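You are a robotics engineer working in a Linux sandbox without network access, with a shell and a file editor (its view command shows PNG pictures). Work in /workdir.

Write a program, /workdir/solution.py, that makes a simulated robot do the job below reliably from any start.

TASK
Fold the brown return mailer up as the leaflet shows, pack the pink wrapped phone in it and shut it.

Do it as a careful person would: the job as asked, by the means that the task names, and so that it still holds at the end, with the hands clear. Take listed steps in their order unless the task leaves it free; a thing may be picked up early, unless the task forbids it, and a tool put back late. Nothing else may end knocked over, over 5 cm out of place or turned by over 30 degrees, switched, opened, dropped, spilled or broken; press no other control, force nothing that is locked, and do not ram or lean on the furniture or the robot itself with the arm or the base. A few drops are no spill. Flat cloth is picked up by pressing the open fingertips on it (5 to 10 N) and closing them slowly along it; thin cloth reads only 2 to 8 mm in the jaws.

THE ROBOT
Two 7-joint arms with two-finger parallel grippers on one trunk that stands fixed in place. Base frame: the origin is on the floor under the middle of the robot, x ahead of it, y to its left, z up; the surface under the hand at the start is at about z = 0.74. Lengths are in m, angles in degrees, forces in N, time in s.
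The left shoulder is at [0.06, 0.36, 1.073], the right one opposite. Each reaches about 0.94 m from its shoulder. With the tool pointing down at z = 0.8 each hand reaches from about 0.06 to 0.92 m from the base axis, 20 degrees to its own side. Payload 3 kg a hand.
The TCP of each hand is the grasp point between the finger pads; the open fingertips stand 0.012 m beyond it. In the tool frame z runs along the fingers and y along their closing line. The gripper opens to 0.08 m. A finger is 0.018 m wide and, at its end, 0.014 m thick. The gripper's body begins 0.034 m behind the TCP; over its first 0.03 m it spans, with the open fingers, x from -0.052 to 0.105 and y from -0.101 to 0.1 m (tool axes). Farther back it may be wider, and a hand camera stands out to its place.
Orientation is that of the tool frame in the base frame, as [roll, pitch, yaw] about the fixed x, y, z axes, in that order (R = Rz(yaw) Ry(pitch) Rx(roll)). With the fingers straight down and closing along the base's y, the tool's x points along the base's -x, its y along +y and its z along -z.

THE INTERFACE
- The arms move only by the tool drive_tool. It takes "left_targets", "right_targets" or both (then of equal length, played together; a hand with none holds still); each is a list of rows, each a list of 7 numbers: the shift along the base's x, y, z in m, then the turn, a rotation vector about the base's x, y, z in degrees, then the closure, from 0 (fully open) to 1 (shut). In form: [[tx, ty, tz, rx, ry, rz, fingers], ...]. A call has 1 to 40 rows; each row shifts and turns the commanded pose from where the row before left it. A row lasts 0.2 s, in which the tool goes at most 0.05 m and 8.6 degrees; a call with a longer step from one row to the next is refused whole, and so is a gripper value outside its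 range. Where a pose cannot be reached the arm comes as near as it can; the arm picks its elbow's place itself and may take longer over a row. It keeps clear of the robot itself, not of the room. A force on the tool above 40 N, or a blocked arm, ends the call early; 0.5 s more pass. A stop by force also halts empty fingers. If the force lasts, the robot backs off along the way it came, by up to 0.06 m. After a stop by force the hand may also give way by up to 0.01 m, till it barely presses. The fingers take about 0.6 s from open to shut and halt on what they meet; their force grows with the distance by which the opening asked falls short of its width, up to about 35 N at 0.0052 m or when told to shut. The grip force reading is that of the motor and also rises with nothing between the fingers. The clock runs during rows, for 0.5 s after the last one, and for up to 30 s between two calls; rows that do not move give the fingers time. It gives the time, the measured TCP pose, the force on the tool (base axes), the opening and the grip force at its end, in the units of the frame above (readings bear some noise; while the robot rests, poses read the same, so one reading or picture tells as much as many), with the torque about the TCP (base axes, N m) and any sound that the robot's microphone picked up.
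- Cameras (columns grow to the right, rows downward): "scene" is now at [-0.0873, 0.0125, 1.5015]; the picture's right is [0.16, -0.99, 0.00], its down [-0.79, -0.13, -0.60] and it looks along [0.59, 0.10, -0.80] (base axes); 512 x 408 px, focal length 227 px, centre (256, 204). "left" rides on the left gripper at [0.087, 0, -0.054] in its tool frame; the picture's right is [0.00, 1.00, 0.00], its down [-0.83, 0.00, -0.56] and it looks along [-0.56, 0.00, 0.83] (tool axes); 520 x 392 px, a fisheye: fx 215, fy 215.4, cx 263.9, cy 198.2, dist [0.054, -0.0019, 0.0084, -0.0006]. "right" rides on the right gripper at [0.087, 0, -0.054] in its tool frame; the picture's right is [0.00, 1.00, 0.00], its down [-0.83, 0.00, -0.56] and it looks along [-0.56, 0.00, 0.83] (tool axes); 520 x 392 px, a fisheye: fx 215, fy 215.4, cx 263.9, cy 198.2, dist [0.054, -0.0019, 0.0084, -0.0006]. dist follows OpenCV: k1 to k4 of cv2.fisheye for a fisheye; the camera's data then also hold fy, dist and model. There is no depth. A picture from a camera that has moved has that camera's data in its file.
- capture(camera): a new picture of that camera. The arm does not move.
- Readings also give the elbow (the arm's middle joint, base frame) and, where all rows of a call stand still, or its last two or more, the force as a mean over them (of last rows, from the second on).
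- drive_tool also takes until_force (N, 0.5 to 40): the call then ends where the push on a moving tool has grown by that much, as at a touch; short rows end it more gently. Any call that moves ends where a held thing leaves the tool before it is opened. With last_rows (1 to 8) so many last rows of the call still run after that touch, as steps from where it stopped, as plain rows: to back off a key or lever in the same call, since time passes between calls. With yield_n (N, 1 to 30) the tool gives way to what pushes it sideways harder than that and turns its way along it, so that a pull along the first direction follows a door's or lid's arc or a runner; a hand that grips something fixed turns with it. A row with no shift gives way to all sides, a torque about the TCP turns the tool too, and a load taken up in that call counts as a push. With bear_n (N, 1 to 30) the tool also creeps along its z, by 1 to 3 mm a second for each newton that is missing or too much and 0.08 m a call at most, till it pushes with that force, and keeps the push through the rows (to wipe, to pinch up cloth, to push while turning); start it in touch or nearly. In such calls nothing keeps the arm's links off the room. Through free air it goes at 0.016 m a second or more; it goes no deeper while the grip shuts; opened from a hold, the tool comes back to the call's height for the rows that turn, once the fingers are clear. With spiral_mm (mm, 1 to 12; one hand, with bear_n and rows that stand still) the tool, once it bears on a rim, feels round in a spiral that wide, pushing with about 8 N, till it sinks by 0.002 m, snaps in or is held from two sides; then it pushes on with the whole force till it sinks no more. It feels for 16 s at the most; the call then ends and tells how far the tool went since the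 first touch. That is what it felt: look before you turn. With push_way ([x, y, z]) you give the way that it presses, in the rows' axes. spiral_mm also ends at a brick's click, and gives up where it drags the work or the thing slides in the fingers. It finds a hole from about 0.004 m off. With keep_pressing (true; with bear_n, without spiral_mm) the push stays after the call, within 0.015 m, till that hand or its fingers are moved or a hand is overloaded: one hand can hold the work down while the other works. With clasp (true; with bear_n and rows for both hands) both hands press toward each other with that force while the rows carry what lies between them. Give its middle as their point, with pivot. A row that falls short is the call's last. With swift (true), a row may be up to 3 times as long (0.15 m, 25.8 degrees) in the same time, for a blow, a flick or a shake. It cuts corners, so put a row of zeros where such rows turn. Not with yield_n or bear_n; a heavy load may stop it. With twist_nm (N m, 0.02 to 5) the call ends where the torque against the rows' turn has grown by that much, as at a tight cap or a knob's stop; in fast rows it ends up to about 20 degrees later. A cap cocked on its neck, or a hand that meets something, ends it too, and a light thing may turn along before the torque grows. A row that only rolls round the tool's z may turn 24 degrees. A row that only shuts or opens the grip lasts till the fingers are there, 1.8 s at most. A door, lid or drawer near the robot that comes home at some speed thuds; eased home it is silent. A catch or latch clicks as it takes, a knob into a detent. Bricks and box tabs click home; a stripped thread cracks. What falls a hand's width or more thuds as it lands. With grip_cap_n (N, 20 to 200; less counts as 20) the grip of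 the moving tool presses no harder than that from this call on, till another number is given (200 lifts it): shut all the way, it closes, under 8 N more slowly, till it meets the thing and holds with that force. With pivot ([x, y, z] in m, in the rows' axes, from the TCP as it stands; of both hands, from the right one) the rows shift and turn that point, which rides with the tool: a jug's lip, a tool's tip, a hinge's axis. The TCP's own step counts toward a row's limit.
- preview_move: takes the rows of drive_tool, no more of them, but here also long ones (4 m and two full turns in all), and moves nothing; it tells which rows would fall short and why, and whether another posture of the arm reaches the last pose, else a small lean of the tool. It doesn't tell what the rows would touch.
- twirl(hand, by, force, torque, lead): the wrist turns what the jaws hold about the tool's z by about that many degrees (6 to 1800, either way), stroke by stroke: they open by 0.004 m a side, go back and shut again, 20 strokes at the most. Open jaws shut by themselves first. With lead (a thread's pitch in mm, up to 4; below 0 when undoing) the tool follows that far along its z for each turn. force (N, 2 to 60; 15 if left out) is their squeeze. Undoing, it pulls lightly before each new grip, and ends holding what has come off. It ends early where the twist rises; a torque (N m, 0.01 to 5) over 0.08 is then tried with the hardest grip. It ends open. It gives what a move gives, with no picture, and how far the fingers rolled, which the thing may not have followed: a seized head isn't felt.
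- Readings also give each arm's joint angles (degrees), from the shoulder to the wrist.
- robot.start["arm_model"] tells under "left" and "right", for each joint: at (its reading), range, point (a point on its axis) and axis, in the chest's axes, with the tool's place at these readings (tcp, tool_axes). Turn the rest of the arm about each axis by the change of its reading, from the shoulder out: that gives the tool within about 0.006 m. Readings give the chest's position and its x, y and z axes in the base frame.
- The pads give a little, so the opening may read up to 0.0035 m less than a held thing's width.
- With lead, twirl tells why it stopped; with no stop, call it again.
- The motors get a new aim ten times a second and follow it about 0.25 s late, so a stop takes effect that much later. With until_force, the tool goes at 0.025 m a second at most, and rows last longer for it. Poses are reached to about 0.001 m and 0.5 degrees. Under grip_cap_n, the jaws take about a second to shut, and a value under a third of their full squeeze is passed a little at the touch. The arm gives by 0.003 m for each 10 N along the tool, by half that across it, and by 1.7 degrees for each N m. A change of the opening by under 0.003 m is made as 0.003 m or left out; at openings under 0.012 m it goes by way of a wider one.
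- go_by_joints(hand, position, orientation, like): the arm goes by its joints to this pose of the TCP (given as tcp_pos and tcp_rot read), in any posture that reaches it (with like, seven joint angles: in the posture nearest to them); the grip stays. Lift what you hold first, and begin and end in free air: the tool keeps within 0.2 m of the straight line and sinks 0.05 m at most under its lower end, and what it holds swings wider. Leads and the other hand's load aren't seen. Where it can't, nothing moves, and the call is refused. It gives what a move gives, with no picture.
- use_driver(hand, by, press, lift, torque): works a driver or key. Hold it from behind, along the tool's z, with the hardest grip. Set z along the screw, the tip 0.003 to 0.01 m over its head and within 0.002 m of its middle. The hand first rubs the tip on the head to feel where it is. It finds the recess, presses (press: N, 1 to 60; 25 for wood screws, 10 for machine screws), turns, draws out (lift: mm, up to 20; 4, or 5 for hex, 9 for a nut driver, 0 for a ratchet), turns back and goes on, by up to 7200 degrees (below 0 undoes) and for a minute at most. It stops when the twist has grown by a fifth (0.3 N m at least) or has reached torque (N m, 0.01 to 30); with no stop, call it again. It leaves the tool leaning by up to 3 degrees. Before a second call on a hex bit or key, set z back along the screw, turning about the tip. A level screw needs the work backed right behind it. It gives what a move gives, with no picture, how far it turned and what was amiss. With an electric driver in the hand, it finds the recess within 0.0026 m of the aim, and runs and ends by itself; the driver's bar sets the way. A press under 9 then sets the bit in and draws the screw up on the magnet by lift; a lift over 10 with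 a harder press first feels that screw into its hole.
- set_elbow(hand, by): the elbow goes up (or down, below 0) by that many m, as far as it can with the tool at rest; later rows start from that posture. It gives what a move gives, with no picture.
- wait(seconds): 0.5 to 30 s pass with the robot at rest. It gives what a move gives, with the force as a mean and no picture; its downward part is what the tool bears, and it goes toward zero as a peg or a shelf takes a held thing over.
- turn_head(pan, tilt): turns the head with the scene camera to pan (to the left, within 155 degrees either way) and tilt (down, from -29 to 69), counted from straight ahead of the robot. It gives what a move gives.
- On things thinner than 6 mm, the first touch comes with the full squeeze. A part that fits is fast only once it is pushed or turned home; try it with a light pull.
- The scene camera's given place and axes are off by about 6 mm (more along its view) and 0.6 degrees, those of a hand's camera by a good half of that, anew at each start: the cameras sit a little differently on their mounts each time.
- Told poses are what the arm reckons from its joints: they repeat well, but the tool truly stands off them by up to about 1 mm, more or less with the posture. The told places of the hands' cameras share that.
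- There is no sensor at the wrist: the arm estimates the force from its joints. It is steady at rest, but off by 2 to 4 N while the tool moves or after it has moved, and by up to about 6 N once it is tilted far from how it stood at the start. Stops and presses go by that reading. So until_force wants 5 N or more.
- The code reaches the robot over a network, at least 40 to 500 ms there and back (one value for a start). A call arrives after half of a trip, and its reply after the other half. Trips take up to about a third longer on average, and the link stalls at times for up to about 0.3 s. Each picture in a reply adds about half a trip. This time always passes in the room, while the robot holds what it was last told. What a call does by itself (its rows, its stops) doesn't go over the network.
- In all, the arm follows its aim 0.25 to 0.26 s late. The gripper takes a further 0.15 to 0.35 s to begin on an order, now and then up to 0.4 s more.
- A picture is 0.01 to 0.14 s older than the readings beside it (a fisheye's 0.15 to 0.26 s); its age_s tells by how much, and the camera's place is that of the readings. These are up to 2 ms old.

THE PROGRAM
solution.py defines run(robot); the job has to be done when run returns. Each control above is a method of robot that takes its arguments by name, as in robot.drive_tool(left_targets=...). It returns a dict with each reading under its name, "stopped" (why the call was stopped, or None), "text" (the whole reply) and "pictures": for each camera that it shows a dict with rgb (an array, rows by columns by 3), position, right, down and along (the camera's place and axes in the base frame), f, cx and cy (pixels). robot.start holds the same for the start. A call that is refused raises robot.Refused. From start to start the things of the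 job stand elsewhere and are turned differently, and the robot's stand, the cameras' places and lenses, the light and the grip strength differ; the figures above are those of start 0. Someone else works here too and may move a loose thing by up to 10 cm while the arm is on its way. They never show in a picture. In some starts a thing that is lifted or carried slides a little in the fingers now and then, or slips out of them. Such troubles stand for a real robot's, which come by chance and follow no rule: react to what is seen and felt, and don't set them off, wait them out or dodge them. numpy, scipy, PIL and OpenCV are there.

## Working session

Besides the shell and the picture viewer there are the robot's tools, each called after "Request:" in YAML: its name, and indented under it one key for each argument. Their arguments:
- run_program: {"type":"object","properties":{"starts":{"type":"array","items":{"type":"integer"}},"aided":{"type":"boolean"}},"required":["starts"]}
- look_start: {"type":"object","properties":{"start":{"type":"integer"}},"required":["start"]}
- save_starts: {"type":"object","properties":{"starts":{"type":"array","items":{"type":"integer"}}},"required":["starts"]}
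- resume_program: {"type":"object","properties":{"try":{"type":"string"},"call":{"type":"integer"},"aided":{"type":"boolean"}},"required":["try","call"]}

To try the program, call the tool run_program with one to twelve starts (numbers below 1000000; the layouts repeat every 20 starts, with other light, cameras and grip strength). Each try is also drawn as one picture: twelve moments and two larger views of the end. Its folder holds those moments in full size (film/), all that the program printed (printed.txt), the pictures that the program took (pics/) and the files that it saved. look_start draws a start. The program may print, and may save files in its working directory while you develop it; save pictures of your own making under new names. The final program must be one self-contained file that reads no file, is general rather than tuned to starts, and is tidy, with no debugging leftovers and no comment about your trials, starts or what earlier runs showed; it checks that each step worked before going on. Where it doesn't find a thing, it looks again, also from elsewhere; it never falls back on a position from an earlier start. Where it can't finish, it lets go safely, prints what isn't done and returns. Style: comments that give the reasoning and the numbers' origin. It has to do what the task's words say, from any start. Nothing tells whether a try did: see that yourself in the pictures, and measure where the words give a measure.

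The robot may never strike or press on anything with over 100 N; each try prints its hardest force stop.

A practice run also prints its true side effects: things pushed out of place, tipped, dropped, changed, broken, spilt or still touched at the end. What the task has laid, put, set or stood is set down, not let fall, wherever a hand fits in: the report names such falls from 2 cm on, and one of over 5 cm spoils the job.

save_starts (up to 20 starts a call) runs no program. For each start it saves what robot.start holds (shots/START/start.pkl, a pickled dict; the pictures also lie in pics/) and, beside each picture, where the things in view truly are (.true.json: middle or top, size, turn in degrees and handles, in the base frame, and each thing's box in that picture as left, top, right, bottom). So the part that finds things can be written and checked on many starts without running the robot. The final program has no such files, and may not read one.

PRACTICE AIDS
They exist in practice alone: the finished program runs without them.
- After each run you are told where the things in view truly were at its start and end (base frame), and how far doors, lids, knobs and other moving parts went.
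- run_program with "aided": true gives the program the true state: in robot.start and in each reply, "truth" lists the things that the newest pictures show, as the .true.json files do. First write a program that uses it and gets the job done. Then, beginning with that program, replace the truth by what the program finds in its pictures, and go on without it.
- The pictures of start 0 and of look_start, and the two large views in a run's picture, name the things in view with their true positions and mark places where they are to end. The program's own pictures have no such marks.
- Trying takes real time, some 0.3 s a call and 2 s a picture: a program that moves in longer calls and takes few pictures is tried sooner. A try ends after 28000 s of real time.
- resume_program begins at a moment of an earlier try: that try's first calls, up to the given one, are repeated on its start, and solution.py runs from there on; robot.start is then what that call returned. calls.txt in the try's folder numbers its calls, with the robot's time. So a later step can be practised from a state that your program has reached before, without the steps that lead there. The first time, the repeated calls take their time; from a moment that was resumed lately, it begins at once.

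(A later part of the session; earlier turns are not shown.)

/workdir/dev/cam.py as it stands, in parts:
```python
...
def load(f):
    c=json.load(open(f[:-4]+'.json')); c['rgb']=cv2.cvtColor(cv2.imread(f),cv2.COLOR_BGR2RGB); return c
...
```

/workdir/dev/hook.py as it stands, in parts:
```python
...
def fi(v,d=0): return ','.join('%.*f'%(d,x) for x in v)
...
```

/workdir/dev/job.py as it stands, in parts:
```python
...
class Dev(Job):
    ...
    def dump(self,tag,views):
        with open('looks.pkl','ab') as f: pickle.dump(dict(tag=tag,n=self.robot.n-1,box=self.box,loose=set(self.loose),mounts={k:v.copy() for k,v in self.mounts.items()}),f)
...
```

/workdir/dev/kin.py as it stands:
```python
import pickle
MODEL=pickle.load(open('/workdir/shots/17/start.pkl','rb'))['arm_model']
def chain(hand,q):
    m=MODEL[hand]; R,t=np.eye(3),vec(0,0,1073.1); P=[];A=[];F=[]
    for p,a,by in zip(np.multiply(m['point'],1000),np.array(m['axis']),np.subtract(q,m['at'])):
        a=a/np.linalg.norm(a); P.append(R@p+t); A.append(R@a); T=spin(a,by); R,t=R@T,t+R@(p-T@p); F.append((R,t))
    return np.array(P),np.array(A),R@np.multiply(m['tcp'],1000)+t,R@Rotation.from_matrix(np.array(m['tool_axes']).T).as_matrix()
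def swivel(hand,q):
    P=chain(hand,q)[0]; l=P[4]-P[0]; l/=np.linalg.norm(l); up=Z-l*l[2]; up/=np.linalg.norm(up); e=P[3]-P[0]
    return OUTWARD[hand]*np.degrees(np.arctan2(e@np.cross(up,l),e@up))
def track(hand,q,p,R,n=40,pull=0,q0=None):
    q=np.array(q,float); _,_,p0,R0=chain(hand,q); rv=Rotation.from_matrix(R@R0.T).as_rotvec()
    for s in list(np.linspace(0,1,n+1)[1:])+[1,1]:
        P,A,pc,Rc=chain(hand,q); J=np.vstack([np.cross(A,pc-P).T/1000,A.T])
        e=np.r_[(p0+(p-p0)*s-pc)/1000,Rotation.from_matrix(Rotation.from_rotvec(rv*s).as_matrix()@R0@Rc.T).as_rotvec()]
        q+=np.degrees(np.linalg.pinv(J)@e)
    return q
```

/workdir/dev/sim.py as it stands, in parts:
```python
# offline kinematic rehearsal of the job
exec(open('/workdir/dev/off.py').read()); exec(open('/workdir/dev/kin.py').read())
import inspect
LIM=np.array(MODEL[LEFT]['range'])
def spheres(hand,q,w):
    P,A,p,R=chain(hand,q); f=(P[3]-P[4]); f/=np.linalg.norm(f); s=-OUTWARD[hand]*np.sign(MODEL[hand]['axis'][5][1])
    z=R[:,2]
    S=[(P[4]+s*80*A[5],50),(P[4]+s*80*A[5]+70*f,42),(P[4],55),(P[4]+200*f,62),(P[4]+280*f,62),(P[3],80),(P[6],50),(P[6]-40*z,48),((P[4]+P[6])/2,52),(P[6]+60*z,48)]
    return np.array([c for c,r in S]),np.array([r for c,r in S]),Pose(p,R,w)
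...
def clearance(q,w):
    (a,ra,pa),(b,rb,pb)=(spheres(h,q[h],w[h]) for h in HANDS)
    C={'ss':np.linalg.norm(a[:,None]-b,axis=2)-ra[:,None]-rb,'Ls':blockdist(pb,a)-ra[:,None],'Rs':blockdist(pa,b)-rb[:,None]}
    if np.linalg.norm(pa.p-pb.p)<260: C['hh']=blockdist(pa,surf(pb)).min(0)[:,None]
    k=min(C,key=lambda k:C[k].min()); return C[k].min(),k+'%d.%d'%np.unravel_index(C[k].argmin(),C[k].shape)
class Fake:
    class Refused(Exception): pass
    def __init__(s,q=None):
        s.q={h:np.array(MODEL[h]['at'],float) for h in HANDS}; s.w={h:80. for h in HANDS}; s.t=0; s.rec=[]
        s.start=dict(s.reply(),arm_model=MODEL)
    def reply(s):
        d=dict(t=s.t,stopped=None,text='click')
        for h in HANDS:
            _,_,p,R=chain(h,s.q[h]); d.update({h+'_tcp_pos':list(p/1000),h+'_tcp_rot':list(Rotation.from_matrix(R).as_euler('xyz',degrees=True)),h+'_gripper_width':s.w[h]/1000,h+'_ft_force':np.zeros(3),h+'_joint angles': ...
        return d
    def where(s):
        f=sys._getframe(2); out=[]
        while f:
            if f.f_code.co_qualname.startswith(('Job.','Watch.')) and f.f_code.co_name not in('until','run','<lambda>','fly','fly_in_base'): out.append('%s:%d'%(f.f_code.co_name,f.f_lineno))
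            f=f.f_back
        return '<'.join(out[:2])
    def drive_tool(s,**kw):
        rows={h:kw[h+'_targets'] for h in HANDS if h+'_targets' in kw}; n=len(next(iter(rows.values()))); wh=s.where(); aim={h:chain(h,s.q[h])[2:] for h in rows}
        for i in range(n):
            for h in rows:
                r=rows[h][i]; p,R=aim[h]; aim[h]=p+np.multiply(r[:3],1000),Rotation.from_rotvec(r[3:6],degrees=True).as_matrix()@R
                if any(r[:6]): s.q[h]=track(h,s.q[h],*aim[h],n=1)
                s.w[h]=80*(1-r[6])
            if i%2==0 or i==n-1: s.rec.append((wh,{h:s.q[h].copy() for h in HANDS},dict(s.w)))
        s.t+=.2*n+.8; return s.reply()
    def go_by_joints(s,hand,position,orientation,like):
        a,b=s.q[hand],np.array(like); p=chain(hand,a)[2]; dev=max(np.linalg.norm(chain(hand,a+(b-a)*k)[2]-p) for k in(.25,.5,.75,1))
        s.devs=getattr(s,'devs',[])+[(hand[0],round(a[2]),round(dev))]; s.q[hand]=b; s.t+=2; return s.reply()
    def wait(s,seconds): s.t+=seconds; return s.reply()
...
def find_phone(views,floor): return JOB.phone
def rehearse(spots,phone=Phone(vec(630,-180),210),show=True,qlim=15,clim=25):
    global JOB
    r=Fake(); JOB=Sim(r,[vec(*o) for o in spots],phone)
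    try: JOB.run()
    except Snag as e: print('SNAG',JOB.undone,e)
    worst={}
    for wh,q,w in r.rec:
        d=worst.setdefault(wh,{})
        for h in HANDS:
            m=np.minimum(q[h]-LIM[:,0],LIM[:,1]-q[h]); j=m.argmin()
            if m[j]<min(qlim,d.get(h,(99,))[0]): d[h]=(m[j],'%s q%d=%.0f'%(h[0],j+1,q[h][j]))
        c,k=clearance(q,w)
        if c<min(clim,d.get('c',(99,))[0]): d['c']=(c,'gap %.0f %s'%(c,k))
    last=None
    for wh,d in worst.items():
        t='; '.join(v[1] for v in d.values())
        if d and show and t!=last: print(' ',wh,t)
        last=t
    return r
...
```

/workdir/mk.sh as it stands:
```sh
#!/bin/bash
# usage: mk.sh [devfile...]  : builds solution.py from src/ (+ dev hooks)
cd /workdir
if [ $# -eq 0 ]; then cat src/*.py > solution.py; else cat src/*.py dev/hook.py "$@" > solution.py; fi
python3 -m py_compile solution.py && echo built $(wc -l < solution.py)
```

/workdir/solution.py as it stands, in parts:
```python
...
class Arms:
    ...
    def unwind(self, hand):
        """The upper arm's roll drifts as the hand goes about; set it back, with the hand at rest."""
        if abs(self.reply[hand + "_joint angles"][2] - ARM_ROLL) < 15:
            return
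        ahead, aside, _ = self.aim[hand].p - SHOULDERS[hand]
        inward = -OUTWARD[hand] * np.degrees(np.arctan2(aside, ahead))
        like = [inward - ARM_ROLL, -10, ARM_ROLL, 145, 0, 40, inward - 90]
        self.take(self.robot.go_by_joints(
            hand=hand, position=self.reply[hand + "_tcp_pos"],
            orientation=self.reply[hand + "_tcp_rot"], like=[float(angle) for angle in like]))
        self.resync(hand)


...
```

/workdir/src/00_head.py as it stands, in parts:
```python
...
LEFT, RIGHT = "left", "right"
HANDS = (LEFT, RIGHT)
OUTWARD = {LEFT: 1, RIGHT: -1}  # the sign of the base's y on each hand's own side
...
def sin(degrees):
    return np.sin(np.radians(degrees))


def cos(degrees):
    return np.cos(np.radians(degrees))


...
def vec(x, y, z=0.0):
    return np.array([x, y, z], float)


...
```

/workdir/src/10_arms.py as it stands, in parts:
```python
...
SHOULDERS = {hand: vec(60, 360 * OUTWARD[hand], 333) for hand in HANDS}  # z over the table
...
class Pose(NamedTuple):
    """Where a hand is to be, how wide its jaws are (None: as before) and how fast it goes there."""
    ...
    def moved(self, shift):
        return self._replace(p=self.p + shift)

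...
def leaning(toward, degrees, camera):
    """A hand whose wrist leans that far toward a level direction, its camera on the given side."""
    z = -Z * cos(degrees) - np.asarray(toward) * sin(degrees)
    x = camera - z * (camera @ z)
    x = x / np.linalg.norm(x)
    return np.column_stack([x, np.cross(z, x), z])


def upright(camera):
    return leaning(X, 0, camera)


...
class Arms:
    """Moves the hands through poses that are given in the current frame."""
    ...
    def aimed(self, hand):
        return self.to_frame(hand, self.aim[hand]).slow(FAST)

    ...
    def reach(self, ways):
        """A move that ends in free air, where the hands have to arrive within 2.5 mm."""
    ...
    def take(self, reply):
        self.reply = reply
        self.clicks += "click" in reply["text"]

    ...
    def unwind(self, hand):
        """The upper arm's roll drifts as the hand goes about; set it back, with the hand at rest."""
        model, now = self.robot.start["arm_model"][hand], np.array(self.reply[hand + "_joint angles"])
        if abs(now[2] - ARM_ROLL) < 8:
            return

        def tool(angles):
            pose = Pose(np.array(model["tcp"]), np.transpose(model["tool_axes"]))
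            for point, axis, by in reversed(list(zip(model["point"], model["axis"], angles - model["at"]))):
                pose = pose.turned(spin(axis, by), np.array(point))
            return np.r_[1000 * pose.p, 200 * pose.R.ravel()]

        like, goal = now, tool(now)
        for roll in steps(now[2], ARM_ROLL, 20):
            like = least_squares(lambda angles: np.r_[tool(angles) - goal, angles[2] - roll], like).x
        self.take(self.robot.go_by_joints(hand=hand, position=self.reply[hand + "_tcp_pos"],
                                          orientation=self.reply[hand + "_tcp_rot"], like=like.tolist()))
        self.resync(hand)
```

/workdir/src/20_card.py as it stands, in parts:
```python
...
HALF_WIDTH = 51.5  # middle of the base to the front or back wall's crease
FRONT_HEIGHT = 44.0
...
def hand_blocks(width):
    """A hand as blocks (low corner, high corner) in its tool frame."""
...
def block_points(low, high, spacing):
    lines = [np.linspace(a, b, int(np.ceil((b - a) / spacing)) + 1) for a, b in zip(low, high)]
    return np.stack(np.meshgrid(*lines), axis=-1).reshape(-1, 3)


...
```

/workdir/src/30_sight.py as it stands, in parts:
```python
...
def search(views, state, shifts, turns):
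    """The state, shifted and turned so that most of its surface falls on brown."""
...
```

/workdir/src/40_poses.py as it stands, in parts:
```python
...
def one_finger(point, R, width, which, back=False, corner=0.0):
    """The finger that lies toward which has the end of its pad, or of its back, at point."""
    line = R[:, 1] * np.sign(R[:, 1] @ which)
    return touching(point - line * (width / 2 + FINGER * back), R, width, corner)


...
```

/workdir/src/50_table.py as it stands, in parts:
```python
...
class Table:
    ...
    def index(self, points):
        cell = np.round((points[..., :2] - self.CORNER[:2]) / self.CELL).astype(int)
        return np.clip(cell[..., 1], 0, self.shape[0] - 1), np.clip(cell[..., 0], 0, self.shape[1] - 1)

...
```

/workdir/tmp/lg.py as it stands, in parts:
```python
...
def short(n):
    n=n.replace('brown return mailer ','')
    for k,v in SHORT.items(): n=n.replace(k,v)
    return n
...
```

```bash
cd /workdir; cat > tmp/k3.py <<'E'
import sys; A=sys.argv[1:]; __name__='x'
exec(open('/workdir/dev/sim.py').read())
ARM_ROLL=int(A[0]); r=rehearse([(450,110),(440,110),(410,50)],show=False)
for h in A[1:]:
  last=None
  for a,b in zip(r.rec,r.rec[1:]+[(0,)]):
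    if a[0]!=b[0] and (last is None or np.abs(a[1][h]-last).max()>20): last=a[1][h]; print(a[0],fi(chain(h,last)[2]-740*Z),'q',fi(last),'sw %.0f'%swivel(h,last))
E
python3 tmp/k3.py 40 left | head -40
```

```text
rest:1177 430,380,335 q 15,-33,-17,149,-10,64,-84 sw 11
look_out:1184 450,313,220 q 26,-18,-24,156,7,41,-92 sw 8
raise_front:1513 472,188,89 q -28,17,47,149,36,15,-107 sw 12
raise_front:1524 472,122,8 q -6,34,33,142,29,1,-98 sw 19
look_out:1184 450,338,220 q -37,-21,38,154,34,48,-115 sw -13
raise_back:1551 420,401,75 q -40,9,27,155,45,31,-144 sw 4
raise_back:1555 420,136,98 q -24,13,54,152,70,17,-129 sw 11
press_wall:1540<raise_back:1560 420,167,29 q -1,23,31,151,53,3,-115 sw 12
raise_back:1562 420,250,201 q -60,-22,59,156,74,73,-143 sw -20
rest:1177<turn:1488 450,278,220 q -30,-20,40,154,35,46,-108 sw -13
turn:1489 450,165,222 q -47,-31,74,145,39,52,-2 sw -31
carry:1312<lead:1500 501,110,192 q -84,-13,113,135,18,42,-73 sw -12
look_out:1184 454,270,220 q -107,35,112,153,-30,44,-59 sw 33
fold_ears:1575 447,210,108 q -69,41,80,151,-79,42,76 sw 41
fold_ears:1577 447,210,8 q -52,51,58,144,-99,40,88 sw 44
fold_ears:1596 417,270,138 q -95,37,96,160,-71,39,64 sw 36
look_out:1184 458,271,220 q -94,66,101,149,-61,66,-38 sw 67
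fold_ears:1575 395,314,125 q -102,45,94,163,-73,47,57 sw 45
fold_ears:1583 352,293,120 q -117,65,69,168,-31,35,85 sw 67
fold_ears:1586 465,273,30 q -87,77,57,144,-32,27,85 sw 69
fold_ears:1589 395,314,125 q -102,45,94,163,-73,47,57 sw 45
fold_ears:1591 415,288,65 q -78,42,72,155,-83,39,67 sw 41
fold_ears:1593 474,223,34 q -60,52,63,148,-127,46,106 sw 47
fold_ears:1596 438,318,134 q -101,25,91,160,-115,19,96 sw 25
look_out:1184 458,270,220 q -97,52,103,150,-50,55,-45 sw 52
fold_side:1610 377,187,146 q -89,72,86,162,-81,50,-22 sw 72
fold_side:1613 387,157,36 q -71,74,64,152,-103,42,-11 sw 71
fold_side:1621 414,157,79 q -68,77,74,141,-61,59,-28 sw 74
fold_side:1623 387,157,35 q -69,71,63,151,-103,38,-10 sw 67
look_out:1184 454,278,220 q -96,66,102,150,-60,66,-39 sw 66
fold_side:1610 418,342,122 q -113,85,80,155,-74,64,-54 sw 85
roll_over:1646<fold_side:1628 440,338,34 q -97,79,70,149,-91,59,48 sw 76
roll_over:1647<fold_side:1628 440,192,61 q -66,74,77,145,-91,69,77 sw 72
roll_over:1665<fold_side:1628 432,285,141 q -89,71,92,153,-79,74,62 sw 71
look_out:1184 454,270,220 q -89,88,102,148,-73,84,-31 sw 89
pack:1678 387,173,109 q -87,79,72,158,-91,43,-25 sw 79
carry:1312<lead:1500 357,113,42 q -73,87,60,153,-113,42,-9 sw 85
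pack:1692 347,213,149 q -104,75,80,169,-80,45,-35 sw 77
look_out:1184 433,210,220 q -87,65,102,151,-61,63,-28 sw 65
fold_wing:1700 550,-4,192 q -21,74,82,87,-44,94,-27 sw 73
```

```bash
cd /workdir; python3 - <<'E'
s=open('src/10_arms.py').read()
a=s.index("        like, goal = now, tool(now)"); b=s.index("        self.take(self.robot.go_by_joints")
s=s[:a]+'''        ahead, aside, _ = self.aim[hand].p - SHOULDERS[hand]
        inward = -OUTWARD[hand] * np.degrees(np.arctan2(aside, ahead))
        guess, goal = [inward - ARM_ROLL, -10, ARM_ROLL, 145, 0, 40, inward - 90], tool(now)
        like = least_squares(lambda angles: np.r_[tool(angles) - goal, angles[2] - ARM_ROLL], guess).x
'''+s[b:]
open('src/10_arms.py','w').write(s)
s=open('dev/sim.py').read().replace('qlim=15,clim=25','qlim=12,clim=5')
open('dev/sim.py','w').write(s)
E
python3 dev/sim.py 0 20 40
```

```text
ROLL 0
  look_out:1185 r q1=214; l q5=-190
  raise_front:1520 gap -13 Ls0.0
  raise_front:1530 gap -4 Rs9.2
  raise_back:1552 r q7=109
  raise_back:1555 r q7=120
  press_wall:1541<raise_back:1561 r q7=117
  fold_ears:1576 l q4=169
  fold_ears:1584 l q4=167
  fold_ears:1590 l q4=169
  fold_ears:1592 l q4=167
  fold_ears:1594 l q6=-46
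  fold_ears:1596 l q6=-48
  fold_ears:1597 l q6=-45
  fold_side:1611 l q4=166
  straighten_back:1640<fold_side:1628 gap 2 Ls0.0
  straighten_back:1642<fold_side:1628 gap 4 ss1.0
  roll_over:1648<fold_side:1629 gap -50 ss0.0
  roll_over:1651<fold_side:1629 gap -52 ss0.0
  roll_over:1653<fold_side:1629 gap -50 ss0.0
  roll_over:1660<fold_side:1629 gap -38 ss1.0
  roll_over:1661<fold_side:1629 gap -47 ss0.0
  roll_over:1664<fold_side:1629 gap -36 ss0.0
  roll_over:1665<fold_side:1629 gap -45 ss0.0
  roll_over:1666<fold_side:1629 gap -31 ss0.0
  pack:1679 l q4=163
  lay_phone:1463<pack:1688 r q4=162
  pack:1689 gap 5 ss0.7
  pack:1693 l q4=171
  fold_wing:1709 gap -10 ss9.9
  fold_tuck:1727<fold_wing:1717 gap -1 ss9.9
  fold_tuck:1730<fold_wing:1717 gap 2 ss9.9
  close:1743 l q7=119
  close:1746 l q7=119; gap -3 Ls9.1
  close:1750 l q7=131
  close:1752 l q7=135
  close:1755 l q7=138
  close:1756 l q7=139
  close:1758 l q7=132
500.9999999999996 [('l', -24, 3), ('r', 75, 46), ('r', -18, 0), ('l', 23, 2), ('l', 17, 1), ('r', -177, 5), ('l', -120, 245), ('r', -48, 1), ('l', -67, 43), ('r', -13, 1), ('l', -62, 34), ('r', -16, 1)]
ROLL 20
  look_out:1185 r q7=117; l q5=-189
  raise_front:1520 gap -14 Ls0.0
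  raise_front:1530 gap -4 Rs9.2
  raise_back:1552 r q7=114
  raise_back:1555 r q7=126
  press_wall:1541<raise_back:1561 r q7=122
  fold_ears:1576 l q4=168
  fold_ears:1584 l q4=167
  fold_ears:1590 l q4=168
  fold_ears:1592 l q4=167
  fold_ears:1594 r q7=139; l q7=141
  fold_ears:1596 r q7=142; l q7=142
  fold_ears:1597 r q7=133; l q7=144
  fold_side:1611 l q4=165
  straighten_back:1640<fold_side:1628 gap -2 Ls0.0
  roll_over:1651<fold_side:1629 gap -2 Ls9.0
  roll_over:1660<fold_side:1629 gap 4 Ls9.0
  pack:1679 l q4=163
  pack:1693 l q4=170
  fold_wing:1709 gap -10 ss9.9
  fold_tuck:1727<fold_wing:1717 gap -1 ss9.9
  fold_tuck:1730<fold_wing:1717 gap 2 ss9.9
  close:1743 l q7=120
  close:1746 l q7=120; gap -3 Ls9.1
  close:1750 l q7=131
  close:1752 l q7=134
  close:1755 l q7=137
  close:1756 l q7=138
  close:1758 l q7=132
504.9999999999996 [('l', -24, 8), ('r', 2, 0), ('r', 81, 60), ('l', 31, 1), ('r', 1, 0), ('l', 41, 3), ('r', -73, 5), ('l', 58, 181), ('r', -22, 0), ('l', -34, 13), ('l', 29, 0), ('r', 10, 0), ('l', -58, 42), ('r', 9, 0)]
ROLL 40
  look_out:1185 r q7=120; l q5=240
  raise_front:1520 gap -8 Ls0.0
  raise_front:1530 gap -4 Rs9.2
  raise_back:1552 r q7=117
  raise_back:1555 r q7=129
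  raise_back:1559 r q7=128
  press_wall:1541<raise_back:1561 r q7=126
  fold_ears:1576 l q4=166
  fold_ears:1584 r q4=165; l q4=165
  fold_ears:1587 r q6=-23; l q4=162
  fold_ears:1590 r q4=163; l q4=165
  fold_ears:1592 l q4=164
  fold_ears:1594 r q7=131; l q3=168
  fold_ears:1596 r q7=132; l q5=159
  fold_ears:1597 r q7=127; l q5=157
  fold_side:1611 l q4=164
  straighten_back:1640<fold_side:1628 gap -3 Ls0.0
  roll_over:1651<fold_side:1629 gap -2 Ls9.0
  roll_over:1660<fold_side:1629 gap 4 Ls9.0
  pack:1693 l q4=169
  fold_wing:1709 gap -10 ss9.9
  fold_tuck:1727<fold_wing:1717 gap -1 ss9.9
  fold_tuck:1730<fold_wing:1717 gap 2 ss9.9
  close:1743 l q7=121
  close:1746 l q7=121; gap -3 Ls9.1
  close:1750 l q7=131
  close:1752 l q7=133
  close:1755 l q7=136
  close:1756 l q7=137
  close:1758 l q7=132
504.99999999999966 [('l', -24, 20), ('r', 2, 2), ('r', 83, 53), ('l', 68, 18), ('r', 16, 0), ('l', 112, 124), ('l', 19, 3), ('r', -14, 1), ('l', 65, 154), ('r', -4, 0), ('l', -20, 16), ('r', 49, 0), ('l', 53, 2), ('l', -53, 52)]
```

```bash
cd /workdir; cat > tmp/k4.py <<'E'
import sys; A=sys.argv[1:]; __name__='x'
exec(open('/workdir/dev/sim.py').read())
for run in A:
  f=glob.glob('/workdir/runs/%s*/log.jsonl'%run)
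  if not f: continue
  L=[json.loads(l) for l in open(f[0])]; last={}; print('==',run)
  for e in L:
    if 'left_tcp_pos' not in e: continue
    q={h:np.array(e[h+'_joint angles']) for h in HANDS}; w={h:1000*e[h+'_gripper_width'] for h in HANDS}; c,k=clearance(q,w); s=''
    for h in HANDS:
        m=np.minimum(q[h]-LIM[:,0],LIM[:,1]-q[h]).min()
        if (m<14 or c<8) and (h not in last or np.abs(last[h]-q[h]).max()>14): last[h]=q[h]; s+=' %s %s q %s sw%.0f'%(h[0],fi(chain(h,q[h])[2]-740*Z),fi(q[h]),swivel(h,q[h]))
    if s: print('%.0f'%e['t'],s,'gap %.0f %s'%(c,k))
E
python3 tmp/k4.py 067 072 074 076 078 079 080 081 082 083 | cut -c1-200
```

```text
== 072
325  l 482,192,61 q 86,35,-56,140,59,34,-19 sw-29 r 431,63,35 q 17,37,28,132,0,-1,-53 sw17 gap 5 hh0.0
330  l 483,191,30 q 72,33,-41,139,57,25,-18 sw-21 gap -2 Rs9.0
== 074
== 076
412  l 422,303,147 q 74,-54,-95,160,-44,34,-68 sw54 gap 237 Ls9.2
== 078
484  l 474,-19,158 q 45,16,-3,127,7,35,-53 sw-1 r 480,-44,112 q 6,24,15,135,99,59,-159 sw6 gap 1 ss9.9
== 079
506  r 350,-165,200 q -2,-12,8,167,87,71,-154 sw-2 gap 152 Rs9.0
509  r 257,35,149 q -76,-25,149,120,165,-32,-90 sw-13 gap 55 ss4.0
== 080
505  r 349,-165,200 q -2,-12,8,167,87,71,-154 sw-2 gap 151 Rs9.0
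== 081
506  r 350,-165,200 q -2,-12,8,167,87,71,-154 sw-2 gap 152 Rs9.0
== 082
504  r 349,-165,220 q -2,-17,8,168,86,72,-150 sw-2 gap 276 Ls9.1
== 083
504  r 349,-165,219 q -2,-17,8,168,86,72,-150 sw-2 gap 389 Ls0.1
520  r 379,33,105 q 52,15,-2,138,-62,23,114 sw-0 gap 190 Ls9.0
522  l 468,24,68 q 41,38,-8,104,22,73,-74 sw-5 gap -1 Rs9.1
524  r 353,35,97 q 81,17,-27,141,-60,19,118 sw-8 gap 28 hh1.0
533  r 298,39,109 q 86,11,-26,146,-42,20,105 sw-5 gap 75 Rs9.1
```

```bash
cd /workdir; python3 - <<'E'
s=open('dev/kin.py').read()
s=s.replace("        q+=np.degrees(np.linalg.pinv(J)@e)\n","""        free=np.ones(7,bool); dq=np.zeros(7)
        for _ in range(3):
            Jf=J[:,free]; dq[free]=np.degrees(Jf.T@np.linalg.solve(Jf@Jf.T+1e-4*np.eye(6),e-J[:,~free]@np.radians(dq[~free])))
            c=np.clip(q+dq,LIM[:,0]+1,LIM[:,1]-1); over=(np.abs(c-q-dq)>1e-9)&free
            if not over.any(): break
            dq[over]=(c-q)[over]; free&=~over
        q=np.clip(q+dq*min(1,20/np.abs(dq).max().clip(1e-9)),LIM[:,0]+1,LIM[:,1]-1)
""").replace("def chain(","LIM=np.array(MODEL[LEFT]['range'])\ndef chain(")
open('dev/kin.py','w').write(s)
s=open('dev/sim.py').read()
s=s.replace("                if any(r[:6]): s.q[h]=track(h,s.q[h],*aim[h],n=1)\n","""                if any(r[:6]):
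                    s.q[h]=track(h,s.q[h],*aim[h],n=2); _,_,p,R=chain(h,s.q[h]); e=max(np.linalg.norm(p-aim[h][0]),2*np.degrees(Rotation.from_matrix(R@aim[h][1].T).magnitude()))
                    if e>1.5: s.short[wh,h]=max(e,s.short.get((wh,h),0))
""").replace("s.rec=[]\n","s.rec=[]; s.short={}\n")
s=s.replace("        c,k=clearance(q,w)\n","            if (wh,h) in r.short: d['s'+h]=(0,'SHORT %s %.0f'%(h[0],r.short[wh,h]))\n        c,k=clearance(q,w)\n")
open('dev/sim.py','w').write(s)
E
cat > tmp/k5.py <<'E'
__name__='x'
exec(open('/workdir/dev/sim.py').read())
o=vec(460,129.5,739.5)
def P(angle,lean,x=25):
    r=2*HALF_WIDTH+FRONT_HEIGHT-4.3
    return one_finger(vec(x,HALF_WIDTH-r*cos(angle),0.8+r*sin(angle)),leaning(-Y,lean,-X),46,-Y).moved(o)
q1,q2,q3=[1,27,21,140,62,13,-130],[-22,33,38,145,26,4,-105],[-32,37,40,146,-14,3,-74]
for q,f,a in [(q1,lambda t:P(t,4),21),(q1,lambda t:P(t,np.interp(t,(6,30),(4,16))),19),(q1,lambda t:P(t,4,60),27),(q1,lambda t:P(t,4,-25),22),(q2,lambda t:P(t,4),41),(q3,lambda t:P(t,4),47)]:
    out=[]
    for t in (a-12,a-6,a,a+6):
        pose=f(t); out.append('%.0f %s'%clearance({LEFT:q,RIGHT:track(RIGHT,[30,31,13,120,-8,27,48],pose.p,pose.R)},{LEFT:64,RIGHT:46}))
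    print(out)
E
python3 tmp/k5.py;  python3 dev/sim.py 20 40
```

```text
['-2 Ls9.1', '0 hh2.0', '0 hh2.0', '-4 Ls8.0']
['-2 Ls9.1', '2 hh2.0', '9 hh2.0', '9 Ls0.0']
['0 hh2.0', '0 hh2.0', '3 Ls6.1', '-1 Ls6.1']
['4 hh2.0', '4 hh2.0', '2 Ls8.0', '-5 Ls8.0']
['7 Ls6.1', '4 Ls0.0', '-4 Ls0.0', '-12 Ls8.0']
['3 Ls6.1', '4 Ls6.1', '-5 Ls7.1', '-11 Ls7.1']
ROLL 20
  look_out:1185 SHORT l 70; r q7=111; l q1=163; gap -4 Ls9.0
  raise_front:1520 gap -14 Ls0.0
  raise_front:1530 gap -4 Rs9.2
  raise_back:1552 r q7=114
  raise_back:1555 r q7=118
  press_wall:1541<raise_back:1561 r q7=115
  fold_ears:1576 l q4=168
  fold_ears:1584 l q4=167
  fold_ears:1590 l q4=168
  fold_ears:1592 l q4=167
  fold_ears:1594 r q7=118; l q7=118
  fold_ears:1597 r q7=117; l q7=118
  fold_side:1611 l q4=165
  straighten_back:1640<fold_side:1628 gap -1 Ls0.0
  roll_over:1651<fold_side:1629 gap -2 Ls9.0
  roll_over:1660<fold_side:1629 gap 4 Ls9.0
  pack:1679 l q4=163
  pack:1693 l q4=170
  fold_wing:1709 gap -10 ss9.9
  fold_tuck:1727<fold_wing:1717 gap -1 ss9.9
  fold_tuck:1730<fold_wing:1717 gap 2 ss9.9
  close:1743 SHORT l 3; l q7=118
  close:1746 l q7=118; gap -4 Ls9.1
  close:1750 l q7=118; SHORT l 34
  close:1752 l q7=118; gap -13 Ls9.1
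  close:1756 l q7=118; gap -3 Ls9.1
  close:1758 l q1=163
506.3999999999996 [('l', -24, 8), ('r', 1, 0), ('r', 81, 61), ('l', 30, 1), ('r', -25, 1), ('l', 40, 3), ('r', -89, 162), ('l', 104, 162), ('r', -24, 0), ('l', -35, 13), ('l', 29, 0), ('r', 11, 0), ('l', -108, 240), ('r', 8, 1)]
ROLL 40
SNAG fold the ears in a hand cannot reach its place
  look_out:1185 SHORT l 117; r q7=111; l q5=163
  raise_front:1520 gap -9 Ls0.0
  raise_front:1530 gap -4 Rs9.2
  raise_back:1552 r q7=117
  raise_back:1555 r q7=118
  press_wall:1541<raise_back:1561 r q7=115
  fold_ears:1576 l q4=167
  fold_ears:1584 r q4=165; l q4=166
  fold_ears:1587 r q6=-23; l q4=162
  fold_ears:1590 r q4=163; l q4=167
  fold_ears:1592 SHORT l 15; l q4=166
  fold_ears:1594 SHORT r 6; r q7=118; l q3=163; gap 4 hh1.0
  fold_ears:1596 r q7=116; l q3=160
  fold_ears:1597 r q7=114; l q4=164
231.19999999999993 [('l', -24, 20), ('r', 1, 2), ('r', 83, 53), ('l', 61, 7), ('r', -25, 2), ('l', 113, 123), ('r', 94, 137)]
```

```bash
cd /workdir; cat > dev/t6.py <<'E'
import re,pickle
def run(robot):
    a=Arms(robot); out=[]
    for fixed,probe,cams in ((LEFT,RIGHT,(Y,-X)),(RIGHT,LEFT,(-Y,))):
        s=OUTWARD[fixed]
        for cam in cams:
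            a.reach({fixed:[Pose(vec(500,s*330,200),upright(cam),80)],probe:[Pose(vec(500,-s*300,300),upright(-X),0)]})
            a.reach({fixed:[Pose(vec(500,s*180,130),upright(cam),80)]})
            R=leaning(-s*Y,88,-X)
            a.reach({probe:[Pose(vec(480,-s*80,300),R,0)]})
            D={}
            for z in range(150,460,16):
                for x in range(340,630,16):
                    p=vec(x,-s*10,z)-a.aimed(probe).p
                    t=robot.preview_move(**{probe+'_targets':[[*(p/1000).tolist(),0,0,0,1]]+[[0,s*0.005,0,0,0,0,1]]*39})['text']
                    m=re.search(r'\(row (\d+): ([^;)]*)',t); D[x,z]=(int(m[1]),m[2]) if m else None
            out.append((fixed,{k:v for k,v in a.reply.items() if k not in('pictures','truth')},D))
    pickle.dump(out,open('probe.pkl','wb')); print({v[1] for o in out for v in o[2].values() if v})
E
./mk.sh dev/t6.py
```

```text
built 1812
```

Request:
run_program:
  starts: [17]
  aided: true

```text
start 17: the program ran to its end; ended at 116 s after 1149 calls; force stops 0; side effects: none; picture: runs/092_start17/film.png
truly, at the start (base frame, m): brown return mailer middle [0.426, 0.065, 0.741], turned -17.0 degrees; pink wrapped phone middle [0.539, -0.114, 0.751], turned 156.0 degrees; brown return mailer inside top [0.427, 0.068, 0.743], turned -17.0 degrees; red front shell middle [0.564, -0.318, 0.751], turned -90.0 degrees; white keypad middle [0.424, -0.318, 0.756], turned -90.0 degrees; brown return mailer right front ear middle [0.512, -0.038, 0.741], turned to -0.0 degrees (shut 90.0, open 0.0); green keypad board middle [0.564, -0.403, 0.754], turned -90.0 degrees; small display middle [0.424, -0.403, 0.755], turned -90.0 degrees; large parts board middle [0.507, -0.403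, 0.746], turned -90.0 degrees; brown return mailer front wall middle [0.405, -0.006, 0.741], turned to 0.0 degrees (shut 90.0, open 0.0); brown return mailer tuck flap middle [0.49, 0.27, 0.741], turned to -0.0 degrees (shut 90.0, open 0.0); brown return mailer right inner wall middle [0.586, 0.016, 0.741], turned to 0.0 degrees (shut 90.0, open 0.0); brown return mailer right wall top middle [0.562, 0.023, 0.741], turned to 0.0 degrees (shut 90.0, open 0.0); brown return mailer lid middle [0.469, 0.205, 0.741], turned to -0.0 degrees (shut 90.0, open 0.0); brown return mailer right outer wall middle [0.537, 0.03, 0.741], turned to -0.0 degrees (shut 90.0, open 0.0); brown return mailer left lid wing middle [0.376, 0.235, 0.741], turned to 0.0 degrees (shut 90.0, open 0.0)
truly, at the end (base frame, m): brown return mailer middle [0.426, 0.065, 0.741], turned -17.0 degrees; pink wrapped phone middle [0.539, -0.114, 0.751], turned 156.0 degrees; brown return mailer inside top [0.427, 0.068, 0.743], turned -17.0 degrees; brown return mailer right front ear middle [0.512, -0.038, 0.741], turned to -0.0 degrees (shut 90.0, open 0.0); red front shell middle [0.564, -0.318, 0.751], turned -90.0 degrees; white keypad middle [0.424, -0.318, 0.756], turned -90.0 degrees; brown return mailer front wall middle [0.405, -0.006, 0.741], turned to 0.0 degrees (shut 90.0, open 0.0); brown return mailer right wall top middle [0.562, 0.023, 0.741], turned to 0.0 degrees (shut 90.0, open 0.0); brown return mailer right inner wall middle [0.586, 0.016, 0.741], turned to 0.0 degrees (shut 90.0, open 0.0); brown return mailer right outer wall middle [0.537, 0.03, 0.741], turned to -0.0 degrees (shut 90.0, open 0.0); green keypad board middle [0.564, -0.403, 0.754], turned -90.0 degrees;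 large parts board middle [0.507, -0.403, 0.746], turned -90.0 degrees; small display middle [0.424, -0.403, 0.755], turned -90.0 degrees; brown return mailer back wall middle [0.448, 0.135, 0.741], turned to -0.0 degrees (shut 90.0, open 0.0); brown return mailer right back ear middle [0.555, 0.101, 0.741], turned to 0.0 degrees (shut 90.0, open 0.0); brown return mailer left front ear middle [0.298, 0.028, 0.741], turned to -0.0 degrees (shut 90.0, open 0.0)
truly, parts that move: brown return mailer right front ear turns from 90 (shut) to 0 (open) degrees: -0 at the start, -0 to -0 on the way, -0 at the end; brown return mailer front wall turns from 90 (shut) to 0 (open) degrees: 0 at the start, 0 to 0 on the way, 0 at the end; brown return mailer tuck flap turns from 90 (shut) to 0 (open) degrees: -0 at the start, -0 to -0 on the way, -0 at the end; brown return mailer right inner wall turns from 90 (shut) to 0 (open) degrees: 0 at the start, 0 to 0 on the way, 0 at the end; brown return mailer right wall top turns from 90 (shut) to 0 (open) degrees: 0 at the start, 0 to 0 on the way, 0 at the end; brown return mailer lid turns from 90 (shut) to 0 (open) degrees: -0 at the start, -0 to -0 on the way, -0 at the end; brown return mailer right outer wall turns from 90 (shut) to 0 (open) degrees: -0 at the start, -0 to -0 on the way, -0 at the end; brown return mailer left lid wing turns from 90 (shut) to 0 (open) degrees: 0 at the start, 0 to 0 on the way, 0 at the end
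{'the arm would meet the other arm'}
```

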